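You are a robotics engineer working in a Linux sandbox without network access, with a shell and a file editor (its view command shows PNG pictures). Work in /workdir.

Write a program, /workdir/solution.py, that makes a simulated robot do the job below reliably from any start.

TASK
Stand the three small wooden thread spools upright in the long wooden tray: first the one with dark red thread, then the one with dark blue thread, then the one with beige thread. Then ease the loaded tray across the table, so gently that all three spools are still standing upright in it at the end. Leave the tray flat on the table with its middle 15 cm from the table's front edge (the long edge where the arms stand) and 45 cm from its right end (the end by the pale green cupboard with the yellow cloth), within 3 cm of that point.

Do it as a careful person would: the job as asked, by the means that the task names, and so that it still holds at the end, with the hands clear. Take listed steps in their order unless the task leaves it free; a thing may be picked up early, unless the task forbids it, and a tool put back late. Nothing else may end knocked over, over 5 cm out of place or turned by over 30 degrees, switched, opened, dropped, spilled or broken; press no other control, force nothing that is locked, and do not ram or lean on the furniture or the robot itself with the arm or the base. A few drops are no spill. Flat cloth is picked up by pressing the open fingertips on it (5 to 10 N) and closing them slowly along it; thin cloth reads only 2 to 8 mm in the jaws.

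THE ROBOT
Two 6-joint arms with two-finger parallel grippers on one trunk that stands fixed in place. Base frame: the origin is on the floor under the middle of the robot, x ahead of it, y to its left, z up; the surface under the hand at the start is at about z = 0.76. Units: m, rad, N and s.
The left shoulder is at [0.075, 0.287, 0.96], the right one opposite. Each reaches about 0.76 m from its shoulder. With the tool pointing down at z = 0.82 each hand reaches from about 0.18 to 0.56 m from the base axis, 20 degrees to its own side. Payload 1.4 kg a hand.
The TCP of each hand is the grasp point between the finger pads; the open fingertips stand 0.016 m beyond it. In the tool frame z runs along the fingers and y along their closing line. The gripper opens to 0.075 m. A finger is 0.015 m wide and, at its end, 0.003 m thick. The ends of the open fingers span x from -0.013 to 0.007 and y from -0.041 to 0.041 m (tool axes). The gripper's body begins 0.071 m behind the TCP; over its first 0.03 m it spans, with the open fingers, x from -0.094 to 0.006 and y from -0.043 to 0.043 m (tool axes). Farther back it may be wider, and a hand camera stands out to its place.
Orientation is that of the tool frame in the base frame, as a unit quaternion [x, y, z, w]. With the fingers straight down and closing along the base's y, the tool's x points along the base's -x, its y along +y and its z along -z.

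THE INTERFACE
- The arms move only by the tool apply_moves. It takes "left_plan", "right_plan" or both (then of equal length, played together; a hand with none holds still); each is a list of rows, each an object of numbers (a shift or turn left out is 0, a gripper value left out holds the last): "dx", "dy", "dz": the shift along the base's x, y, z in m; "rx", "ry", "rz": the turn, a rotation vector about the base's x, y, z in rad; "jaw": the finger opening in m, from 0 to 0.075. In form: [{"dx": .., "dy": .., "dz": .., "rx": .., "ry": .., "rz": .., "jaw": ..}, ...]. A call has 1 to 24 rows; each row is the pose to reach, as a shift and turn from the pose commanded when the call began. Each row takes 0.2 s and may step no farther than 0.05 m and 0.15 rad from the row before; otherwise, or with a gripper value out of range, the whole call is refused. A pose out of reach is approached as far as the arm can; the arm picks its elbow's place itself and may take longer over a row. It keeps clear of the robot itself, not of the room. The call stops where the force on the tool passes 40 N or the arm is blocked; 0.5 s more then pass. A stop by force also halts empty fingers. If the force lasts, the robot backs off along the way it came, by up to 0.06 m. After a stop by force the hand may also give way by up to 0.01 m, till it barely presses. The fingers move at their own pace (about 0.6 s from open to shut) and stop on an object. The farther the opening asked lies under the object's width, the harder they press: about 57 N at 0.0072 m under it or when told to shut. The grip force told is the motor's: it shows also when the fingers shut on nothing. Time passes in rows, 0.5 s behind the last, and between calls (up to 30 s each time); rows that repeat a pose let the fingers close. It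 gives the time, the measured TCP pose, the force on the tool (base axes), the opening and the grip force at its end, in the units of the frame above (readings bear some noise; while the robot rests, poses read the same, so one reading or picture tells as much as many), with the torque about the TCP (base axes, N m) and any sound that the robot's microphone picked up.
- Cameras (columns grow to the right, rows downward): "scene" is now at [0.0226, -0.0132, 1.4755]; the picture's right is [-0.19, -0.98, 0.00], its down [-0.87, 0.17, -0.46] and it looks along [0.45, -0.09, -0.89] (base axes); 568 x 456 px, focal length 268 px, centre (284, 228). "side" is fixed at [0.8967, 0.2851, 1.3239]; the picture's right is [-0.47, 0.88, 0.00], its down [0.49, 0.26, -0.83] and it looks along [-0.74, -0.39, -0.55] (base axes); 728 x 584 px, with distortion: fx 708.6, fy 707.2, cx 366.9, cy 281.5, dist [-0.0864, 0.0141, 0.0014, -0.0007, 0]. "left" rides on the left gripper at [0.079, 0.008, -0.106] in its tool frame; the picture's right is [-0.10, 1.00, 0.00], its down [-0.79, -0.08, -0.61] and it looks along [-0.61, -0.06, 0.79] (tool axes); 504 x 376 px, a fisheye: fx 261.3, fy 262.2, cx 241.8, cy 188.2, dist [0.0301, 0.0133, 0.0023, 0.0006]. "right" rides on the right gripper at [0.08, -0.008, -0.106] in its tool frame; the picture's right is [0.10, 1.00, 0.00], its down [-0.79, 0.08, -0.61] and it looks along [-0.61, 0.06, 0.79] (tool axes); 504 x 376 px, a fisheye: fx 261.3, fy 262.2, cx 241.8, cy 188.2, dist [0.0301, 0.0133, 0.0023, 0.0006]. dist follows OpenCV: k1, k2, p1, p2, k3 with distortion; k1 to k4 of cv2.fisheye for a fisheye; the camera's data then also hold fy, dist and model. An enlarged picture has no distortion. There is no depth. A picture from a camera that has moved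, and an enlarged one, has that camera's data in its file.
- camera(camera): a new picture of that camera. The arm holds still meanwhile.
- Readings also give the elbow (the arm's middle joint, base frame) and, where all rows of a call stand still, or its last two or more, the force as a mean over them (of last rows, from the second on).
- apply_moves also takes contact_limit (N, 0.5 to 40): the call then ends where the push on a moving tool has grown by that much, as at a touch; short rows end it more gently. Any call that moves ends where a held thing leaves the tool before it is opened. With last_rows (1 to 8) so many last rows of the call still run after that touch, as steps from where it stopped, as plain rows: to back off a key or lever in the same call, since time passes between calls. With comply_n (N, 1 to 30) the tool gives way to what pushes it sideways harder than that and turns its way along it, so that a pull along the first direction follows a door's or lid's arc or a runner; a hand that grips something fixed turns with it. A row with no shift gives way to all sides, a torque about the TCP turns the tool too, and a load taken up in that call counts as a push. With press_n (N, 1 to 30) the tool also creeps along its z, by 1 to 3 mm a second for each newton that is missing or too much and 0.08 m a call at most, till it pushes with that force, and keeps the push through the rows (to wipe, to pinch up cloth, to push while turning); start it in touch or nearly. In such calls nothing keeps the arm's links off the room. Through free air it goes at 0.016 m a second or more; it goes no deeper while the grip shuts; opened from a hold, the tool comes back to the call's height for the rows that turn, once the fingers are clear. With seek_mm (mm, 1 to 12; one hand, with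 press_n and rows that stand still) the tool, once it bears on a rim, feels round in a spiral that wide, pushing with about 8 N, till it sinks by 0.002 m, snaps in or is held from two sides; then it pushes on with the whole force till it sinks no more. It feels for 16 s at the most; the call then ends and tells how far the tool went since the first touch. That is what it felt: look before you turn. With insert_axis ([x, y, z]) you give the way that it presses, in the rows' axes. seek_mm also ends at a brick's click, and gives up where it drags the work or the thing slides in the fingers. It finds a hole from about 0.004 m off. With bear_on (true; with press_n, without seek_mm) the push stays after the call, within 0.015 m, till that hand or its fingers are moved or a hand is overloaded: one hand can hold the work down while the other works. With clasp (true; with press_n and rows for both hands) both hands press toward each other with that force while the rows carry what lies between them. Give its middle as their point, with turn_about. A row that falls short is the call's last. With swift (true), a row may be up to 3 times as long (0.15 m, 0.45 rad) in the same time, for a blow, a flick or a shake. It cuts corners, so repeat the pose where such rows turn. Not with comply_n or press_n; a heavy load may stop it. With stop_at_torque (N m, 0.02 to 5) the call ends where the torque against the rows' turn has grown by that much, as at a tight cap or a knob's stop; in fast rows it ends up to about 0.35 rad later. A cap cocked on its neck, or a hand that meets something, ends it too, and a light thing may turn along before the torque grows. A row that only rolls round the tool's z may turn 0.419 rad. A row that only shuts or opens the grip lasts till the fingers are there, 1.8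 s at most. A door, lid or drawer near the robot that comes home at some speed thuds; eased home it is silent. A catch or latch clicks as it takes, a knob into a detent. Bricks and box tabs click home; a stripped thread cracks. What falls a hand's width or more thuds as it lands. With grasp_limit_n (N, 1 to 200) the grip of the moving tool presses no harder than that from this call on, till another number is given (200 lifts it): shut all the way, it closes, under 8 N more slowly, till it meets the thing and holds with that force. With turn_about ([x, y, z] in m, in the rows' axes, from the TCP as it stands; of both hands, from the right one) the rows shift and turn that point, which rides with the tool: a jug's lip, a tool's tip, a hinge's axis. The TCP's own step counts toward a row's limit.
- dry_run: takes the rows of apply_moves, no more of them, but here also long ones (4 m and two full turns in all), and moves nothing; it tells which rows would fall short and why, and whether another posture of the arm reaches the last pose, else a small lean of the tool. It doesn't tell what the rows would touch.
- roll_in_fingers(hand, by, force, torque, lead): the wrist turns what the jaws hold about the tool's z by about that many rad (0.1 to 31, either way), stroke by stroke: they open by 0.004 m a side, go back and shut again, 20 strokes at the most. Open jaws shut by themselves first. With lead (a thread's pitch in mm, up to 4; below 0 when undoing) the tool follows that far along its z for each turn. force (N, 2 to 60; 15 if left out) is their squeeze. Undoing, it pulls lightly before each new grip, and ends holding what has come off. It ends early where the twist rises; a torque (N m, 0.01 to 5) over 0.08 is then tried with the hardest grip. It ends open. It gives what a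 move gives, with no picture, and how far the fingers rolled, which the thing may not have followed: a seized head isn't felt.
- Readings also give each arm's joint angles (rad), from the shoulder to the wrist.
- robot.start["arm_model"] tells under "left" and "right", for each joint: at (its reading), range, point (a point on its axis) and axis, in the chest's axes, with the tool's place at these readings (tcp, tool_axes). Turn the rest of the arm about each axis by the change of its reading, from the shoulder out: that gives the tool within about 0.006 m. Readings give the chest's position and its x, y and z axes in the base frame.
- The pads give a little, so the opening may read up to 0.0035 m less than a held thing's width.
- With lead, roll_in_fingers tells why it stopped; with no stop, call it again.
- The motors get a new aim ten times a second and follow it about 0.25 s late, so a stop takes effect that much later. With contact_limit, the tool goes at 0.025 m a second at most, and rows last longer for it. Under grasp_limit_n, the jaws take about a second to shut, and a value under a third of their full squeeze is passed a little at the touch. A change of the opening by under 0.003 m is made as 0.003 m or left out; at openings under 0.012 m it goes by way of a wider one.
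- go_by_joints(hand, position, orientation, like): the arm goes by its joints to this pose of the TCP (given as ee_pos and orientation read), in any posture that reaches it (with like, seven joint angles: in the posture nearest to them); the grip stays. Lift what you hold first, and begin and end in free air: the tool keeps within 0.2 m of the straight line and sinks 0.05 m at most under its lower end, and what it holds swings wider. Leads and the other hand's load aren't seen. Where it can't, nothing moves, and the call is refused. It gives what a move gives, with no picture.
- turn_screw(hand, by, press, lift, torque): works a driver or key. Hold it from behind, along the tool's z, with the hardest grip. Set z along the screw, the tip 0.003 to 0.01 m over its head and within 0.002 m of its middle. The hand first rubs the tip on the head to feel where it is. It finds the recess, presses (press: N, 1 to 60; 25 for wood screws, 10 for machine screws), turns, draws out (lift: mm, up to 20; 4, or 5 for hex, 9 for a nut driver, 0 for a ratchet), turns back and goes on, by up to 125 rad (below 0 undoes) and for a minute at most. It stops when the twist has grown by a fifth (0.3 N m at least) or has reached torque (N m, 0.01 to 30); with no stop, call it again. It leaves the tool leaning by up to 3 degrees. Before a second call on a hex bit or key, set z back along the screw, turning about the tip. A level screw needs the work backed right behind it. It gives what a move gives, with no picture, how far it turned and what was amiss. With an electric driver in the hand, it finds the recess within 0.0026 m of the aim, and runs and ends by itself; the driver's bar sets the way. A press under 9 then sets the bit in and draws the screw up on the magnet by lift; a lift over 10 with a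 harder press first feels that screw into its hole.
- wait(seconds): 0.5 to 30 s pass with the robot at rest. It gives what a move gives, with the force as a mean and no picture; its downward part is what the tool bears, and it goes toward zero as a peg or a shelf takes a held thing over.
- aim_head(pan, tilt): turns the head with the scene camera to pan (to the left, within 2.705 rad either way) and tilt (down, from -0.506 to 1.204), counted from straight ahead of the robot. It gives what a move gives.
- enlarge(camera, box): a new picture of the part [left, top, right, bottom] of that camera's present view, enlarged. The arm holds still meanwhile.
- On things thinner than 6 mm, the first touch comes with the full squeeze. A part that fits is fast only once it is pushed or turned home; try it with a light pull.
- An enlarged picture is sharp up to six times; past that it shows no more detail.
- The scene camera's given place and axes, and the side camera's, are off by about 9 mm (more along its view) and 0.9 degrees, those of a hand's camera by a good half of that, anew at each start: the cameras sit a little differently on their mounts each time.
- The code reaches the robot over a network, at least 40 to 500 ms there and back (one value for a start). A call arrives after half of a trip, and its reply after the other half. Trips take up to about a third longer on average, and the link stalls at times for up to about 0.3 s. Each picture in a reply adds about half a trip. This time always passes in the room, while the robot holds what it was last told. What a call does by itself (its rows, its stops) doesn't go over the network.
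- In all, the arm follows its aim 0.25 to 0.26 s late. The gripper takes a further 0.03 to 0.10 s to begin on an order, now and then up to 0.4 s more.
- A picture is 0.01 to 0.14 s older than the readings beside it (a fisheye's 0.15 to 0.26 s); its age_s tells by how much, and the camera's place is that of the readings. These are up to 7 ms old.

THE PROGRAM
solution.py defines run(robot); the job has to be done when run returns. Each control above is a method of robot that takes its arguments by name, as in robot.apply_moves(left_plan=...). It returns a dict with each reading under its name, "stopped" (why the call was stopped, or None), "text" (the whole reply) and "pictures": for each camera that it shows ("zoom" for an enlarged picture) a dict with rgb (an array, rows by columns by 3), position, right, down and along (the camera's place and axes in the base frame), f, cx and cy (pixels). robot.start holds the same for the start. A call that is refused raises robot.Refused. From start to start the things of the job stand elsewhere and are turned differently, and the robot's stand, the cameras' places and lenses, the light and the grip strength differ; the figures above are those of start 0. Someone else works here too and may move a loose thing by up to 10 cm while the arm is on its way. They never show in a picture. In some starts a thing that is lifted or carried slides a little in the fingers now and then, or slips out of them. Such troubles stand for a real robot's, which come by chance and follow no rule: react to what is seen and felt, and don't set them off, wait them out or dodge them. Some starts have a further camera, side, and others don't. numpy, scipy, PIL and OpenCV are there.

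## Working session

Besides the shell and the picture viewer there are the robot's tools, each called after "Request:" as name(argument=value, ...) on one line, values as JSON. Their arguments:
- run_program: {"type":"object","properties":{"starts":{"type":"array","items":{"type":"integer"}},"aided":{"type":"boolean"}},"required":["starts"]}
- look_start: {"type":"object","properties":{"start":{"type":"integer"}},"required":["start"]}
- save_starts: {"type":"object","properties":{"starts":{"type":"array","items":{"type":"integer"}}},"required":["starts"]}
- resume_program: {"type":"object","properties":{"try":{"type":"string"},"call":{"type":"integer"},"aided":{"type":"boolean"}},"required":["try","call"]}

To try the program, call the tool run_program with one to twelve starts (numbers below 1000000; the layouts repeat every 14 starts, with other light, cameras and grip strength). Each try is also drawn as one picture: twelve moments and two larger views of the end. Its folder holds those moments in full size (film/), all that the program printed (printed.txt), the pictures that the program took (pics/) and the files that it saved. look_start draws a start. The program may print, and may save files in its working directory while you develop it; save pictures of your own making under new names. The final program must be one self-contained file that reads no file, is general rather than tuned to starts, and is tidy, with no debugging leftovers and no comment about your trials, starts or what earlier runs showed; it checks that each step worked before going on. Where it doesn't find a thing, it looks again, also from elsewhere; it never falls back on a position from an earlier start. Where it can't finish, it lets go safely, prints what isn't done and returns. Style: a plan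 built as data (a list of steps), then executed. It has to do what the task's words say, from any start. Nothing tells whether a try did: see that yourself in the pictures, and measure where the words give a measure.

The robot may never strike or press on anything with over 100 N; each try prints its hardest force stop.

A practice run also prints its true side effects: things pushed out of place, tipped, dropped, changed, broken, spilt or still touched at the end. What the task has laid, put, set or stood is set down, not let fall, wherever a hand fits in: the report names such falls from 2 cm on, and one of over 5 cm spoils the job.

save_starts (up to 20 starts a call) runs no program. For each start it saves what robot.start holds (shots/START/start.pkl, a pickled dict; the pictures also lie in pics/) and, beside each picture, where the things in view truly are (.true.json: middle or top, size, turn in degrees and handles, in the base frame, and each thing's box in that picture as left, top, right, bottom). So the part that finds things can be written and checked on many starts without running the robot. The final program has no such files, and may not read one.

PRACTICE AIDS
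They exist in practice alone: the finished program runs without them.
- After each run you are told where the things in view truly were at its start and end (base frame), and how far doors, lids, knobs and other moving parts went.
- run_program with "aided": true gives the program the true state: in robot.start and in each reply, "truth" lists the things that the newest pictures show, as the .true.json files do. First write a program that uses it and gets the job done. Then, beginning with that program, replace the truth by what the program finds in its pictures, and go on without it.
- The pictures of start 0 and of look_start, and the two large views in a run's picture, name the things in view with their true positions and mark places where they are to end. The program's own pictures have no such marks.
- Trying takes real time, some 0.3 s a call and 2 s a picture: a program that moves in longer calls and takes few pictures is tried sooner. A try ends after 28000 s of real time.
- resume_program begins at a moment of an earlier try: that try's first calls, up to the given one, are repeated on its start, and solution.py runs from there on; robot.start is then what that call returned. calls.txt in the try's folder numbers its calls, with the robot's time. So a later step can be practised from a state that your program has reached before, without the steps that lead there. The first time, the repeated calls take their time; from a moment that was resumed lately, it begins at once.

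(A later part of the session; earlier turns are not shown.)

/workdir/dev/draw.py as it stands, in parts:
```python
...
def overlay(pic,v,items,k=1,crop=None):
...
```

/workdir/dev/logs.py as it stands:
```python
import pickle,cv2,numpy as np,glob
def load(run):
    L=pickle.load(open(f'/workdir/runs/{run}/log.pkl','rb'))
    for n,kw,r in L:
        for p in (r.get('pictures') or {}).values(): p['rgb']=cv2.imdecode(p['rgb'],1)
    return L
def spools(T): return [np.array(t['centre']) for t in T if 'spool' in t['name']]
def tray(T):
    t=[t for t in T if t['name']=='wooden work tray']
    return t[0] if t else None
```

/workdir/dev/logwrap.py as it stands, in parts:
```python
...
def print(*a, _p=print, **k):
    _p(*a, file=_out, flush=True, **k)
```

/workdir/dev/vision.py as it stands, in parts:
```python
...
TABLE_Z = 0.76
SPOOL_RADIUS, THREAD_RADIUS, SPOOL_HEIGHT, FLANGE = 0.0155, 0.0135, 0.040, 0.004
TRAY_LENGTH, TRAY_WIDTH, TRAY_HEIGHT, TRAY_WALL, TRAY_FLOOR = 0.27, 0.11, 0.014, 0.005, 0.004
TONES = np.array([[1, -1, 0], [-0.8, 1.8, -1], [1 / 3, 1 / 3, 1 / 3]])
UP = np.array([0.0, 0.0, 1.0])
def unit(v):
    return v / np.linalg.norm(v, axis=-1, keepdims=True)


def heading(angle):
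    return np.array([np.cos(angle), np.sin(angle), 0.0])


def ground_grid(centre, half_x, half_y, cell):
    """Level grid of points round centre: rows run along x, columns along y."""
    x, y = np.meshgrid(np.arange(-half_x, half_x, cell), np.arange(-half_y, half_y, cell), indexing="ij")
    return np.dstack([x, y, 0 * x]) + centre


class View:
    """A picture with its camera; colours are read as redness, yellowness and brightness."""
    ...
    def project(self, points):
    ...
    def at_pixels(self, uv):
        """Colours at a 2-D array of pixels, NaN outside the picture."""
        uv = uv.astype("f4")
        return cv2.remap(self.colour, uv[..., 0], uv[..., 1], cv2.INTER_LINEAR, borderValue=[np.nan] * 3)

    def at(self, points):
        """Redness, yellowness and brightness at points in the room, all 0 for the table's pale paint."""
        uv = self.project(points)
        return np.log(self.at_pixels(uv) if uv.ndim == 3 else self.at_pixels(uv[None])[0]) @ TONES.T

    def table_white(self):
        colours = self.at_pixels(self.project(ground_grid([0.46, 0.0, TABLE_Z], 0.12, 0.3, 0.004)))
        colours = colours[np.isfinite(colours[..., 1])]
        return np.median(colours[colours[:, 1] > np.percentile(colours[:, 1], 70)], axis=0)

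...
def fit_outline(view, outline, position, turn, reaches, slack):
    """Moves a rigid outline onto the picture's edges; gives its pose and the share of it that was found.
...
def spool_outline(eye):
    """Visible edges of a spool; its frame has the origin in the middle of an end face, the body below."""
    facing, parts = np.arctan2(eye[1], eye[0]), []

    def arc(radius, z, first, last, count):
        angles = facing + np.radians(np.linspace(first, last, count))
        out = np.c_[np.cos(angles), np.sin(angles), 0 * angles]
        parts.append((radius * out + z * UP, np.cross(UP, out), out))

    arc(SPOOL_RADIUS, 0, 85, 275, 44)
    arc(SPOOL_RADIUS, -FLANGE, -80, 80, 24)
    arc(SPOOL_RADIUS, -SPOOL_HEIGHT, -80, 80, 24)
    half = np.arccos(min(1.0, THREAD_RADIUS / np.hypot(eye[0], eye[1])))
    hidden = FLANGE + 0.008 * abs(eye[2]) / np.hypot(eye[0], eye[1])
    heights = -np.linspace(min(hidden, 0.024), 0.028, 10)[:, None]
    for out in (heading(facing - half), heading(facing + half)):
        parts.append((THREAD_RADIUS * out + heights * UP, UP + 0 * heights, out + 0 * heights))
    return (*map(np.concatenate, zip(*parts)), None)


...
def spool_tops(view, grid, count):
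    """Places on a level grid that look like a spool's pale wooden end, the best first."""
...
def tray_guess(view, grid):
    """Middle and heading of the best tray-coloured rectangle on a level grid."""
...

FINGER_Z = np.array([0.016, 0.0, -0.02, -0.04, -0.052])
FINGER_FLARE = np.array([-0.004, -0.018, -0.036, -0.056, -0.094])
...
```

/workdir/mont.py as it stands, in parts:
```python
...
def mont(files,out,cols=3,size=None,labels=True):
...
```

```bash
cd /workdir/dev; python3 - <<'E'
s=open('vision.py').read()
i=s.index('FINGER_Z =')
s=s[:i]+'''def finger_outline(eye):
    """Silhouette of the wide open fingertips as the hand's camera sees them, in the tool frame."""
    corners = np.array([(-0.036, 0.0383, -0.02), (-0.004, 0.0372, 0.0146), (0.006, 0.0372, 0.0146),
                        (0.006, 0.0402, 0.0146), (0.007, 0.0431, -0.008), (0.007, 0.0487, -0.025)])
    outward = np.array([(0, -1, 0), (0, -1, 0), (0, 0, 1), (0, 1, 0), (0, 1, 0)])
    parts = []
    for mirror in ([1, 1, 1], [1, -1, 1]):
        for a, b, out, count in zip(corners * mirror, corners[1:] * mirror, outward * mirror, (10, 4, 3, 10, 5)):
            share = (np.arange(count)[:, None] + 0.5) / count
            parts.append((a + share * (b - a), b - a + 0 * share, out + 0 * share))
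    return (*map(np.concatenate, zip(*parts)), np.array([0.0, 0.0, -1.0]))


def finger_points(jaw):
    """Points on the two fingers, in the tool frame: finger, point, xyz."""
    points = []
    for z, flare, thickness in ((0.016, -0.004, 0.003), (0.0, -0.018, 0.005), (-0.02, -0.036, 0.010),
                                (-0.04, -0.056, 0.018), (-0.052, -0.094, 0.025)):
        for x in np.linspace(flare, 0.007, 2 + int((0.007 - flare) / 0.015)):
            points += [(x, jaw / 2, z), (x, jaw / 2 + thickness, z)]
    return np.array([points, np.array(points) * [1, -1, 1]])
'''
open('vision.py','w').write(s)
E
cat > t2.py <<'E'
from logs import *; from view import RUNS
from vision import *
import pickle
out=[]
for run in RUNS:
    L=load(run); S=L[0][2]; cal={}
    for h in ('left','right'):
        w=View(S['pictures'][h]).table_white(); v=View(S['pictures'][h],w); t=np.array(S[h+'_ee_pos']); R=Rotation.from_quat(S[h+'_orientation'])
        p,Q,sh=fit_outline(v,finger_outline,t,R,(0.014,0.007,0.003,0.002),[0.006]*3+[0.001]*3)
        cal[h]=(w,R.inv().apply(t-p))
    T=[]
    for i,(n,kw,r) in enumerate(L):
        if 'left_ee_pos' in r: st=r
        if r.get('truth'): T=r['truth']
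        h=kw.get('camera')
        if h in('left','right'):
            pic=list(r['pictures'].values())[0]; t=np.array(st[h+'_ee_pos']); R=Rotation.from_quat(st[h+'_orientation']); jaw=st[h+'_grip_width']
            v=View(pic,cal[h][0],R.apply(cal[h][1]))
            sp=[c for c in spools(T) if np.linalg.norm((c-t)[:2])<0.02]
            if not sp or jaw<0.02: continue
            c=sp[0]+[0,0,0.02]
            g=spool_tops(v,ground_grid(c,0.05,0.05,0.001),1)
            if not g: out.append((run,i,n,jaw,t[2]-c[2],*[np.nan]*9)); continue
            p,Q,sh=fit_outline(v,spool_outline,g[0],Rotation.identity(),(0.003,0.003,0.002,0.001),[0.01,0.01,0.01,0.07,0.07,0.01])
            yaw=Rotation.from_euler('z',np.arctan2(*(-R.as_matrix()[:2,0])[::-1]))
            out.append((run,i,n,jaw,t[2]-c[2],*yaw.inv().apply(p-c)*1000,*np.degrees(yaw.inv().apply(Q.as_rotvec()))[:2],sh,*R.inv().apply(p-t)[1:2]*1000,np.linalg.norm(g[0]-p)*1000,0))
pickle.dump(out,open('/tmp/t2.pkl','wb'))
np.set_printoptions(precision=2,suppress=True,linewidth=160)
for name,f in (('high',lambda j,d:j>0.07 and d>0.08),('mid',lambda j,d:j>0.07 and 0.02<d<0.08),('low',lambda j,d:j>0.07 and d<0.02),('held',lambda j,d:j<0.04),('released',lambda j,d:0.05<j<0.06 and d<0.02),('after',lambda j,d:0.05<j<0.06 and d>0.02)):
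    for n in ('camera','enlarge'):
        A=np.array([o[5:13] for o in out if o[2]==n and f(o[3],o[4])]); miss=np.isnan(A[:,0]); A=A[~miss]
        print(name,n,len(A),'miss',miss.sum(),'med',np.median(A,0),'sd',A.std(0)[:7],'share min',np.sort(A[:,5])[:3])
E
python3 t2.py
```

```text
high camera 42 miss 0 med [ 7.87 -2.08 -3.21  0.28  1.79  0.94 -3.73  4.95] sd [7.23 6.52 2.55 1.63 1.15 0.08 8.73] share min [0.48 0.82 0.83]
high enlarge 42 miss 0 med [ 6.67 -1.75 -0.96  0.15  1.59  0.86 -3.51  3.33] sd [6.43 6.33 3.66 1.55 2.16 0.15 8.54] share min [0.07 0.33 0.75]
mid camera 39 miss 0 med [ 5.3  -2.71 -1.32 -0.42  0.71  0.98 -2.41  3.28] sd [4.9  5.79 2.75 1.64 1.26 0.03 5.73] share min [0.89 0.89 0.92]
mid enlarge 39 miss 0 med [ 6.31 -2.6  -1.37 -0.29 -0.48  0.78 -1.97  3.75] sd [4.77 5.76 2.98 1.81 2.26 0.03 5.71] share min [0.7  0.7  0.73]
low camera 39 miss 0 med [ 3.95 -2.11 -0.15 -0.41  0.28  0.97 -1.98  5.  ] sd [5.64 5.28 2.29 1.66 1.29 0.15 5.06] share min [0.38 0.46 0.56]
low enlarge 39 miss 0 med [ 4.34 -1.97 -0.16 -0.2  -0.33  0.71 -1.72  4.05] sd [7.11 5.63 2.42 2.05 1.91 0.12 5.4 ] share min [0.28 0.33 0.34]
held camera 156 miss 0 med [ 3.22 -1.58 -0.03 -0.33  0.27  0.89 -0.04  4.8 ] sd [15.74 13.57  2.1   1.35  1.73  0.21 12.47] share min [0.29 0.3  0.32]
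held enlarge 117 miss 0 med [ 1.83 -1.59 -0.35 -0.22 -0.06  0.53  0.11  4.82] sd [17.94 15.3   2.23  2.13  3.04  0.2  15.12] share min [0.15 0.16 0.18]
released camera 39 miss 0 med [ 5.25 -2.02  0.57  0.54  0.19  0.86 -0.13  4.91] sd [16.08 14.61  1.73  1.75  1.57  0.15 15.12] share min [0.28 0.56 0.59]Traceback (most recent call last):
  File "/workdir/dev/t2.py", line 31, in <module>
    A=np.array([o[5:13] for o in out if o[2]==n and f(o[3],o[4])]); miss=np.isnan(A[:,0]); A=A[~miss]
                                                                                  ~^^^^^
IndexError: too many indices for array: array is 1-dimensional, but 2 were indexed
```

```bash
cd /workdir/dev; cat >> vision.py <<'E'


def spool_tones(view, top, turn):
    """Tones on the end face and on the visible thread of a spool at this pose."""
    eye = turn.inv().apply(view.origin - top)
    facing, slope = np.arctan2(eye[1], eye[0]), eye[2] / np.hypot(eye[0], eye[1])
    face = [r * heading(a) for r in (0.005, 0.011) for a in np.arange(0, 6.28, 0.5)]
    first = min(FLANGE + 0.003 + 0.0025 * slope, 0.028)
    thread = [THREAD_RADIUS * heading(facing + a) - z * UP
              for a in np.linspace(-0.6, 0.6, 5) for z in np.linspace(first, 0.032, 5)]
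    return [view.at(top + turn.apply(points)) for points in (face, thread)]
E
cat > t3.py <<'E'
from logs import *; from view import RUNS
from vision import *; from draw import *
import pickle
np.set_printoptions(precision=2,suppress=True,linewidth=160)
st_={}; bad=[]; D=[]
def add(k,v,p,Q,sh):
    f,t=spool_tones(v,p,Q); st_.setdefault(k,[]).append(np.r_[np.nanmedian(f,0),np.nanstd(f[:,1]),np.nanmedian(t,0),sh])
for run in RUNS:
    L=load(run); S=L[0][2]; cal={}
    order=sorted(spools(L[4][2]['truth']),key=lambda c:-c[1]); names=['red','blue','beige']
    w=View(L[3][2]['pictures']['scene']).table_white(); v=View(L[4][2]['pictures']['zoom'],w)
    for c in spool_tops(v,ground_grid([0.48,0.04,0.8],0.24,0.32,0.0015),14):
        p,R,sh=fit_outline(v,spool_outline,c,Rotation.identity(),(0.003,0.002,0.002),[0.01,0.01,0.003,0.01,0.01,0.01])
        d=[np.linalg.norm((p-t)[:2]) for t in order]
        add(('head',names[np.argmin(d)] if min(d)<0.024 and sh>0.7 else 'X'),v,p,R,sh)
    for h in ('left','right'):
        w=View(S['pictures'][h]).table_white(); v=View(S['pictures'][h],w); t=np.array(S[h+'_ee_pos']); R=Rotation.from_quat(S[h+'_orientation'])
        p,Q,sh=fit_outline(v,finger_outline,t,R,(0.014,0.007,0.003,0.002),[0.006]*3+[0.001]*3)
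        cal[h]=(w,R.inv().apply(t-p))
    T=[]; prev=None; k=-1
    for i,(n,kw,r) in enumerate(L):
        if 'left_ee_pos' in r: st=r
        if r.get('truth'): T=r['truth']
        h=kw.get('camera')
        if h in('left','right') and n=='camera':
            pic=list(r['pictures'].values())[0]; t=np.array(st[h+'_ee_pos']); R=Rotation.from_quat(st[h+'_orientation']); jaw=st[h+'_grip_width']
            v=View(pic,cal[h][0],R.apply(cal[h][1]))
            sp=[c for c in spools(T) if np.linalg.norm((c-t)[:2])<0.02]
            if not sp or jaw<0.02 or run=='006_start7': continue
            c=sp[0]+[0,0,0.02]; d=t[2]-c[2]
            stage='held' if jaw<0.04 else 'rel' if jaw<0.06 else 'high' if d>0.08 else 'mid' if d>0.02 else 'low'
            if stage=='high': k+=1
            if stage=='rel': continue
            if stage in('high','mid'): g=spool_tops(v,ground_grid(c,0.05,0.05,0.001),1)[0]; Q=Rotation.identity()
            elif stage=='low': g,Q=prev[:2]
            else: g=t+R.apply(prev[3].inv().apply(prev[0]-prev[2])*[1,0,1]); Q=R*prev[3].inv()*prev[1]
            p,Q,sh=fit_outline(v,spool_outline,g,Q,(0.004,0.003,0.002,0.001),[0.01,0.01,0.01,0.07,0.07,0.01])
            if stage!='high': D.append((stage,(p-(prev[0] if stage!='held' else g))*1000,R.inv().apply(p-t)*1000))
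            prev=(p,Q,t,R); add((stage,names[k]),v,p,Q,sh)
            if sh<0.72: bad.append(overlay(pic,v,[(spool_outline,p,Q)],2,(p-[0,0,0.02],130,130)))
for k,A in sorted(st_.items()):
    A=np.array(A); print(k,len(A),np.nanmin(A,0),np.nanmax(A,0))
for s in('mid','low','held'):
    A=np.array([np.r_[d[1],d[2]] for d in D if d[0]==s]); print(s,A.mean(0),A.std(0),np.abs(A[:,:3]).max(0))
X=np.array(st_['head','X']); print(X[np.argsort(-X[:,-1])][:10])
print(len(bad)); mont(bad[:16],'/tmp/a.png',8)
E
python3 t3.py 2>&1 | grep -v Warn
```

```text
('head', 'X') 148 [-0.67 -0.28 -1.33  0.01 -0.43 -0.07 -1.44  0.15] [0.35 0.76 0.11 0.38 0.21 0.27 0.37 0.81]
('head', 'beige') 13 [ 0.07  0.1  -0.27  0.01  0.05  0.08 -1.14  0.83] [ 0.1   0.16 -0.08  0.02  0.1   0.14 -0.55  1.  ]
('head', 'blue') 14 [ 0.06  0.1  -0.19  0.02 -0.06 -0.12 -1.49  0.83] [ 0.08  0.16 -0.05  0.03  0.   -0.03 -1.02  1.  ]
('head', 'red') 14 [ 0.07  0.14 -0.23  0.02  0.23 -0.32 -1.58  0.71] [ 0.1   0.19 -0.09  0.03  0.36 -0.18 -1.06  1.  ]
('held', 'beige') 44 [ 0.03  0.03 -1.9   0.01  0.06  0.12 -1.96  0.74] [ 0.14  0.13 -1.07  0.05  0.14  0.25 -0.41  0.99]
('held', 'blue') 52 [ 0.04 -0.01 -2.25  0.02 -0.16 -0.23 -2.93  0.54] [ 0.14  0.16 -1.01  0.17  0.09  0.12 -0.78  0.98]
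('held', 'red') 52 [ 0.03  0.04 -1.86  0.02  0.64 -0.77 -2.82  0.85] [ 0.11  0.17 -0.91  0.05  0.92 -0.58 -1.42  0.99]
('high', 'beige') 13 [ 0.06  0.11 -0.72  0.01  0.02  0.   -1.27  0.47] [ 0.11  0.18 -0.07  0.03  0.08  0.16 -0.22  0.98]
('high', 'blue') 13 [ 0.03  0.09 -0.23  0.01 -0.07 -0.1  -1.62  0.9 ] [ 0.08  0.17  0.05  0.02 -0.   -0.05 -1.11  1.  ]
('high', 'red') 13 [ 0.04  0.08 -0.22  0.01  0.27 -0.26 -1.52  0.82] [ 0.09  0.13  0.02  0.03  0.35 -0.23 -1.08  0.99]
('low', 'beige') 11 [ 0.07  0.09 -1.11  0.01  0.06  0.13 -1.72  0.94] [ 0.14  0.18 -0.64  0.03  0.1   0.2  -0.49  1.  ]
('low', 'blue') 13 [ 0.09  0.13 -1.23  0.01 -0.16 -0.21 -2.38  0.72] [ 0.13  0.17 -0.43  0.03  0.08  0.11 -1.34  1.  ]
('low', 'red') 13 [ 0.09  0.13 -1.29  0.01  0.66 -0.69 -2.44  0.77] [ 0.14  0.18 -0.52  0.03  0.82 -0.6  -1.53  1.  ]
('mid', 'beige') 11 [ 0.07  0.12 -0.5   0.01  0.05  0.1  -1.39  0.86] [ 0.12  0.18 -0.19  0.02  0.08  0.19 -0.43  0.98]
('mid', 'blue') 13 [ 0.05  0.1  -0.6   0.01 -0.11 -0.14 -1.91  0.95] [ 0.1   0.16 -0.11  0.02 -0.03 -0.11 -1.27  1.  ]
('mid', 'red') 13 [ 0.05  0.1  -0.55  0.01  0.38 -0.43 -1.93  0.93] [ 0.09  0.14 -0.11  0.02  0.48 -0.34 -1.21  1.  ]
mid [-1.48  0.1   2.2  14.51 -1.28 38.75] [4.51 3.32 1.88 5.28 5.88 2.01] [17.16 12.9   5.29]
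low [ -0.35   0.52   1.28 -11.13  -0.87 -12.38] [2.52 2.43 0.84 3.64 5.17 2.22] [6.9  5.77 4.32]
held [  0.66  -0.18  -0.03 -12.78  -0.04 -12.5 ] [1.7  1.28 1.25 4.08 0.67 2.88] [4.76 3.63 4.29]
[[ 0.02  0.15 -0.02  0.22 -0.02 -0.04 -0.1   0.81]
 [ 0.01  0.17  0.07  0.22 -0.03 -0.02 -0.07  0.8 ]
 [ 0.    0.16 -0.03  0.22 -0.05 -0.01 -0.12  0.79]
 [ 0.01  0.17  0.04  0.21 -0.03 -0.01 -0.04  0.78]
 [ 0.23  0.75 -0.69  0.18 -0.05 -0.06  0.2   0.78]
 [ 0.02  0.15  0.03  0.23 -0.04 -0.02 -0.07  0.78]
 [ 0.02  0.18 -0.02  0.25 -0.05 -0.04 -0.09  0.78]
 [ 0.    0.17  0.11  0.21 -0.03 -0.03  0.    0.78]
 [-0.    0.17  0.05  0.2  -0.05 -0.01 -0.05  0.77]
 [ 0.01  0.17  0.05  0.2  -0.04 -0.02 -0.06  0.77]]
8
```

View /tmp/a.png

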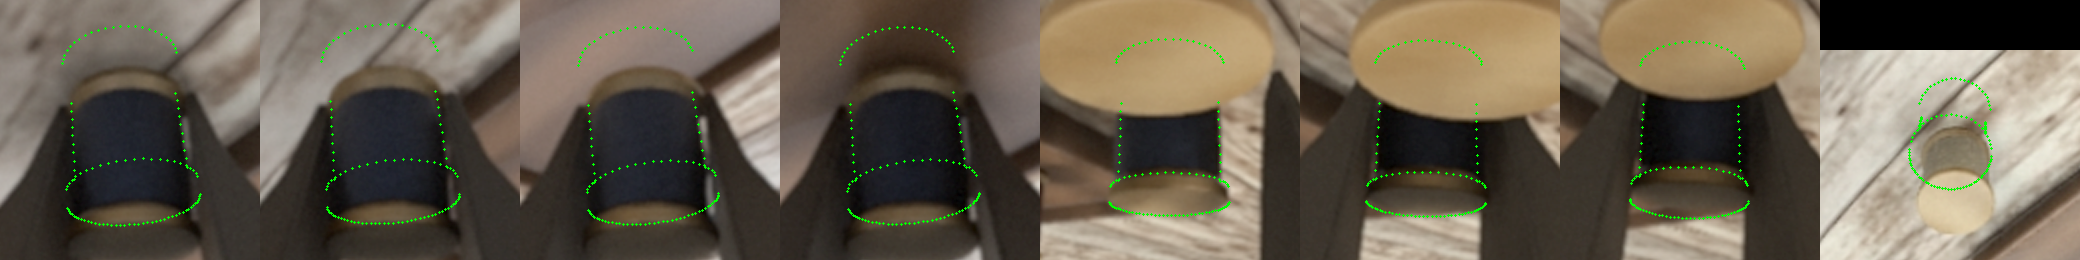

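```bash
cd /workdir/dev; cat > t4.py <<'E'
from logs import *; from view import RUNS
from vision import *
from scipy.optimize import least_squares
np.set_printoptions(precision=2,suppress=True,linewidth=160)
def mk(m):
  def outline(eye):
    facing, parts = np.arctan2(eye[1], eye[0]), []
    def arc(radius, z, first, last, count):
        angles = facing + np.radians(np.linspace(first, last, count))
        out = np.c_[np.cos(angles), np.sin(angles), 0 * angles]
        parts.append((radius * out + z * UP, np.cross(UP, out), out))
    arc(m[0], -m[5], 85, 275, 44); arc(m[0], -m[1], -80, 80, 24); arc(m[2], -m[3], -80, 80, 24)
    half = np.arccos(min(1.0, 0.0135 / np.hypot(eye[0], eye[1])))
    hidden = FLANGE + 0.008 * abs(eye[2]) / np.hypot(eye[0], eye[1])
    heights = -np.linspace(min(hidden, 0.024), 0.028, 10)[:, None]
    for out in (heading(facing - half), heading(facing + half)):
        parts.append((m[4] * out + heights * UP, UP + 0 * heights, out + 0 * heights))
    return (*map(np.concatenate, zip(*parts)), None)
  return outline
data=[]
for run in RUNS:
    if run=='006_start7': continue
    L=load(run); S=L[0][2]; cal={}
    for h in ('left','right'):
        w=View(S['pictures'][h]).table_white(); v=View(S['pictures'][h],w); t=np.array(S[h+'_ee_pos']); R=Rotation.from_quat(S[h+'_orientation'])
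        p,Q,sh=fit_outline(v,finger_outline,t,R,(0.014,0.007,0.003,0.002),[0.006]*3+[0.001]*3); cal[h]=(w,R.inv().apply(t-p))
    for n,kw,r in L:
        if 'left_ee_pos' in r: st=r
        if r.get('truth'): T=r['truth']
        h=kw.get('camera')
        if h in('left','right') and n=='camera' and st[h+'_grip_width']>0.07:
            t=np.array(st[h+'_ee_pos']); R=Rotation.from_quat(st[h+'_orientation']); v=View(r['pictures'][h],cal[h][0],R.apply(cal[h][1]))
            sp=[c for c in spools(T) if np.linalg.norm((c-t)[:2])<0.02]
            if not sp: continue
            c=sp[0]+[0,0,0.02]; g=spool_tops(v,ground_grid(c,0.03,0.03,0.001),1)[0]
            p,Q,sh=fit_outline(v,spool_outline,g,Rotation.identity(),(0.003,0.003,0.002,0.001),[0.01,0.01,0.01,0.07,0.07,0.01])
            if sh>0.85: data.append([v,c,p,Q,t,R])
m=np.array([0.0151,0.004,0.0151,0.039,0.0132,0.0])
for it in range(3):
    o=mk(m); A=[]; E=[]
    for d in data:
        v,c,p,Q,t,R=d
        p,Q,sh=fit_outline(v,o,p,Q,(0.002,0.001,0.001),[0.02,0.02,0.02,0.1,0.1,0.01]); d[2:4]=p,Q
        eye=Q.inv().apply(v.origin-p); P,T,O,_=o(eye); uv=v.project(p+Q.apply(P)); n=unit(v.project(p+Q.apply(P+1e-4*T))-uv)[:,::-1]*[1,-1]
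        off=np.linspace(-2.5,2.5,51); line=uv[:,None]+off[:,None]*n[:,None]
        a,b=v.at_pixels(line+1.2*n[:,None]),v.at_pixels(line-1.2*n[:,None]); g=np.nan_to_num(np.linalg.norm((a-b)@TONES.T*[1.5,2,.7],axis=-1)/(a+b).mean((1,2))[:,None]*2)
        gap=off[g.argmax(1)]; w=(g.max(1)>0.12)/np.sqrt(1+(gap/1)**2)*(abs(gap)<2.4)
        f=lambda X:((v.project(X)-uv)*n).sum(1)/1e-5
        J=np.stack([f(p+Q.apply(mk(m+1e-5*e)(eye)[0])) for e in np.eye(6)[1:5]],1)
        K=np.stack([f(p+Q.apply(P)+1e-5*e) for e in np.eye(3)]+[f(p+Q.apply(P+1e-5*np.cross(e,P))) for e in np.eye(3)[:2]],1)
        J,K,gap=J*w[:,None],K*w[:,None],gap*w; N=np.eye(len(w))-K@np.linalg.pinv(K); A.append((N@J,N@gap))
        yaw=Rotation.from_euler('z',np.arctan2(*(-R.as_matrix()[:2,0])[::-1]))
        E.append(np.r_[(t-c)[2],yaw.inv().apply(p-c)*1000,np.degrees(yaw.inv().apply(Q.as_rotvec()))[:2],sh])
    E=np.array(E); print(m*1000)
    for lo,hi in((0.08,1),(0.02,0.08),(-1,0.02)):
        k=(E[:,0]>lo)&(E[:,0]<hi); print('   ',k.sum(),E[k,1:].mean(0),E[k,1:].std(0))
    m[1:5]+=np.linalg.lstsq(np.concatenate([a for a,b in A]),np.concatenate([b for a,b in A]))[0]
E
python3 t4.py
```

```text
[15.1  4.  15.1 39.  13.2  0. ]
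    36 [ 7.01 -0.78  0.55  0.34  2.8   0.95] [5.41 6.52 3.21 2.06 1.58 0.04]
    37 [ 2.94 -1.39  1.89 -0.03  0.89  0.97] [4.33 5.63 3.02 1.89 1.98 0.03]
    29 [ 1.91 -2.14  1.09  0.11  0.24  0.96] [2.38 3.03 2.09 1.95 1.54 0.04]
[15.1   2.89 15.25 38.61 13.63  0.  ]
    36 [ 5.81 -0.71  1.75  0.34  1.74  0.95] [5.07 6.37 3.24 2.06 1.59 0.03]
    37 [ 2.05 -1.32  2.31 -0.04 -0.14  0.98] [3.77 5.55 3.19 1.97 2.33 0.02]
    29 [ 1.03 -2.04  1.15 -0.07 -1.01  0.98] [2.32 3.02 2.07 1.97 1.56 0.02]
[15.1   2.28 15.28 38.41 13.68  0.  ]
    36 [ 5.16 -0.69  2.4   0.35  1.19  0.95] [4.97 6.3  3.19 2.14 1.59 0.03]
    37 [ 1.41 -1.3   2.61 -0.05 -0.94  0.98] [3.72 5.5  3.19 1.98 2.41 0.02]
    29 [ 0.34 -2.    1.19 -0.14 -2.11  0.98] [2.28 2.99 2.05 1.98 1.57 0.01]
```

```bash
cd /workdir/dev; python3 - <<'E'
s=open('vision.py').read()
s=s.replace('''    arc(SPOOL_RADIUS, 0, 85, 275, 44)
    arc(SPOOL_RADIUS, -FLANGE, -80, 80, 24)
    arc(SPOOL_RADIUS, -SPOOL_HEIGHT, -80, 80, 24)
''','''    arc(SPOOL_RADIUS, 0, 85, 275, 44)
    arc(SPOOL_RADIUS, -FLANGE, -80, 80, 24)
    arc(SPOOL_RADIUS, 0.0013 - SPOOL_HEIGHT, -80, 80, 24)
''').replace('0.0155, 0.0135, 0.040, 0.004','0.0152, 0.0136, 0.040, 0.0032')
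s+='''

def find_table(view):
    """The table's front right corner and the heading of its depth, or None."""
    def best_line(origin, angles, offsets, stretch, measure):
        found = []
        for angle in angles:
            across, along = heading(angle), heading(angle + np.pi / 2)
            tones = view.at(origin + offsets[:, None, None] * across + stretch[:, None] * along)
            score = np.nan_to_num(measure(tones))
            found.append((score.max(), offsets[score.argmax()], angle))
        return max(found)

    def step(values, cells):
        """Mean of the next cells less the mean of the ones before, along the first axis."""
        kernel = np.r_[-np.ones(cells), 0, np.ones(cells)][:, None] / cells
        return cv2.filter2D(np.nan_to_num(values), -1, kernel) + 0 * values

    def front(tones):
        pale = np.clip(1.2 - (1.8 * tones[..., 0] + tones[..., 1]) / 0.6 + tones[..., 2] / 2, 0, 1)
        pale[tones[..., 2] < -1.5] = np.nan
        return np.nanmean(np.nan_to_num(step(pale, 3) + step(pale, 25)), axis=1)

    def end(tones):
        change = np.linalg.norm(step(tones * [3.0, 4.0, 1.0], 3), axis=-1)
        return np.percentile(np.nan_to_num(change), 25, axis=1)

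    origin = np.array([0.0, 0.0, TABLE_Z])
    contrast, depth, angle = best_line(origin, np.radians(np.arange(-20, 20.1, 0.25)), np.arange(0.12, 0.6, 0.002),
                                       np.arange(-0.35, 0.3, 0.008), front)
    origin = origin + depth * heading(angle)
    sharpness, side, turn = best_line(origin, angle - np.pi / 2 + np.radians(np.arange(-3, 3.1, 0.25)),
                                      np.arange(0.25, 0.9, 0.002), np.arange(0.02, 0.36, 0.004), end)
    return origin + side * heading(turn), angle, contrast, sharpness, turn - angle + np.pi / 2
'''
open('vision.py','w').write(s)
E
cat > t5.py <<'E'
from logs import *; from view import RUNS
from vision import *
import time
np.set_printoptions(precision=1,suppress=True,linewidth=160)
for run in RUNS:
    L=load(run); pic=L[-2][2]['pictures']['scene']; white=View(pic).table_white(); T=L[-2][2]['truth']; t0=time.time()
    corner,ang,c1,c2,sk=find_table(View(pic,white)); t1=time.time()-t0
    strip=np.array([t for t in T if 'strip' in t['name']][0]['top'])
    goal=corner+0.15*heading(ang)+0.45*heading(ang+np.pi/2); gt=strip+[0.02,-0.35,0]
    v=View(L[-1][2]['pictures']['zoom'],white)
    s,c,a=tray_guess(v,ground_grid([0.48,0.04,0.77],0.24,0.32,0.004)); c=c*[1,1,0]+[0,0,0.76]
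    tc=np.array(tray(T)['centre'])-[0,0,0.007]
    p,R,sh=fit_outline(v,tray_outline,c,Rotation.from_euler('z',a),(0.01,0.005,0.003,0.002),[0.02,0.02,0.0001,0.0001,0.0001,0.1])
    p2,R2,sh2=fit_outline(v,tray_outline,p,R,(0.003,0.002),[0.02,0.02,0.02,0.015,0.015,0.1])
    print(run,'c %.2f %.2f ang %.1f skew %.1f t %.1f'%(c1,c2,np.degrees(ang),np.degrees(sk),t1),'corner',1000*(corner-strip+[0.13,0.8,0])[:2],'tray %.2f %.2f'%(s,sh),1000*(p-tc)[:2],'rel',1000*((goal-gt)-(p-tc))[:2],'dz %.1f'%(1000*(p2-p)[2]))
E
python3 t5.py
```

```text
005_start0 c 1.12 0.40 ang 0.8 skew 0.5 t 0.9 corner [10.1 -4.4] tray 0.48 0.91 [-2.7  6.9] rel [ 7.  -9.3] dz -5.7
006_start1 c 1.19 0.44 ang 0.2 skew 0.2 t 0.9 corner [  1.  -20.6] tray 0.39 0.99 [ -4.7 -10.4] rel [ 3.8 -9.6] dz -3.1
006_start2 c 1.04 0.36 ang 1.0 skew 0.8 t 0.9 corner [21.3  1.1] tray 0.51 0.74 [ 4.8 -2.2] rel [8.7 5.8] dz -8.8
006_start3 c 1.05 0.39 ang 0.0 skew 0.8 t 0.8 corner [ 5. 12.] tray 0.48 0.62 [-9.8  4.3] rel [14.8  7.7] dz -6.9
006_start4 c 0.99 0.34 ang -0.2 skew 0.8 t 0.8 corner [10.4 -3.4] tray 0.49 0.64 [-1.2 -5.5] rel [13.6  1.5] dz -7.5
006_start5 c 1.18 0.44 ang 0.8 skew -0.5 t 0.9 corner [16.4  5.7] tray 0.47 0.83 [12.9  0.1] rel [-2.4  7.6] dz -4.0
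006_start6 c 1.12 0.34 ang 1.2 skew 1.0 t 0.8 corner [17.8 -1.8] tray 0.42 0.97 [-4.7  7.7] rel [12.7 -6.3] dz 1.2
006_start7 c 1.03 0.32 ang 0.0 skew 0.2 t 0.8 corner [ 12.3 -30. ] tray 0.47 0.98 [  9.3 -15.5] rel [  3.  -14.5] dz 0.6
006_start8 c 1.08 0.43 ang -0.2 skew 0.8 t 0.8 corner [-1.4 22.9] tray 0.49 0.69 [-13.9  16.2] rel [14.4  6. ] dz -3.6
006_start9 c 1.16 0.39 ang 0.2 skew 0.5 t 0.9 corner [-8.2  3.2] tray 0.44 0.68 [-18.5   2.3] rel [8.3 1.5] dz -7.7
005_start10 c 1.17 0.46 ang 1.2 skew 0.2 t 0.8 corner [13.4 -5.8] tray 0.50 0.83 [ 2.1 11. ] rel [  1.4 -13.6] dz 6.2
006_start11 c 1.13 0.45 ang 0.0 skew -0.5 t 0.8 corner [ 7.1 -8. ] tray 0.43 0.66 [-10.4   0.8] rel [17.6 -8.8] dz 2.4
006_start12 c 1.19 0.44 ang -0.8 skew 0.2 t 0.8 corner [ 1.4 20.4] tray 0.44 0.93 [ 2.8 14.4] rel [4.5 4. ] dz -0.1
006_start13 c 1.16 0.45 ang 0.0 skew 0.8 t 0.9 corner [12.3 16. ] tray 0.51 0.64 [2.7 8.7] rel [9.6 7.3] dz -7.5
```

```bash
cd /workdir/dev; python3 - <<'E'
from logs import *; from view import RUNS
from vision import *; from draw import *
np.set_printoptions(precision=2,suppress=True,linewidth=200)
for run in RUNS[3:5]:
    L=load(run); pic=L[-2][2]['pictures']['scene']; white=View(pic).table_white()
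    corner,ang,*_=find_table(View(pic,white))
    for v in (View(pic,white),View(L[-1][2]['pictures']['zoom'],white)):
        t=v.at(corner+np.arange(-0.024,0.013,0.002)[:,None,None]*heading(ang)+np.arange(0.3,0.8,0.004)[:,None]*heading(ang+np.pi/2))
        print(np.nanmedian(t,1).T[[0,2]])
ims=[]
for run in (RUNS[1],RUNS[4],RUNS[10]):
    L=load(run); P=[(r['pictures'][kw['camera']]) for n,kw,r in L if n=='camera' and kw['camera']!='scene']
    for pic in (P[5],P[14],P[-5]):
        w=View(pic).table_white(); t=np.log(View(pic,w).colour)@TONES.T
        ims+=[pic['rgb'],np.clip(np.dstack([t[...,0]*700,t[...,0]*0,-t[...,2]*150]),0,255).astype('u1')]
mont(ims,'/tmp/a.png',6,0.65)
E
```

```text
[[ 0.13  0.13  0.12  0.11  0.11  0.11  0.1   0.09  0.08  0.05  0.04  0.03  0.02  0.02  0.02  0.01  0.01  0.01  0.01]
 [-0.96 -0.93 -0.9  -0.85 -0.8  -0.81 -0.82 -0.77 -0.65 -0.47 -0.34 -0.26 -0.22 -0.21 -0.2  -0.19 -0.19 -0.2  -0.2 ]]
[[ 0.14  0.14  0.12  0.11  0.1   0.11  0.12  0.14  0.08  0.05  0.04  0.03  0.02  0.02  0.02  0.02  0.02  0.01  0.01]
 [-1.1  -1.09 -0.98 -0.9  -0.89 -0.9  -0.96 -1.06 -0.66 -0.42 -0.36 -0.3  -0.31 -0.29 -0.28 -0.28 -0.28 -0.3  -0.28]]
[[ 0.17  0.15  0.13  0.12  0.12  0.12  0.12  0.12  0.1   0.08  0.06  0.04  0.03  0.03  0.03  0.02  0.02  0.02  0.02]
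 [-0.96 -0.88 -0.75 -0.6  -0.59 -0.59 -0.61 -0.61 -0.53 -0.43 -0.33 -0.27 -0.24 -0.22 -0.2  -0.2  -0.2  -0.19 -0.2 ]]
[[ 0.16  0.16  0.12  0.12  0.13  0.13  0.14  0.17  0.08  0.05  0.04  0.04  0.03  0.02  0.02  0.02  0.02  0.02  0.02]
 [-1.01 -0.93 -0.6  -0.56 -0.56 -0.61 -0.68 -0.84 -0.46 -0.29 -0.24 -0.24 -0.23 -0.18 -0.19 -0.2  -0.19 -0.19 -0.2 ]]
```

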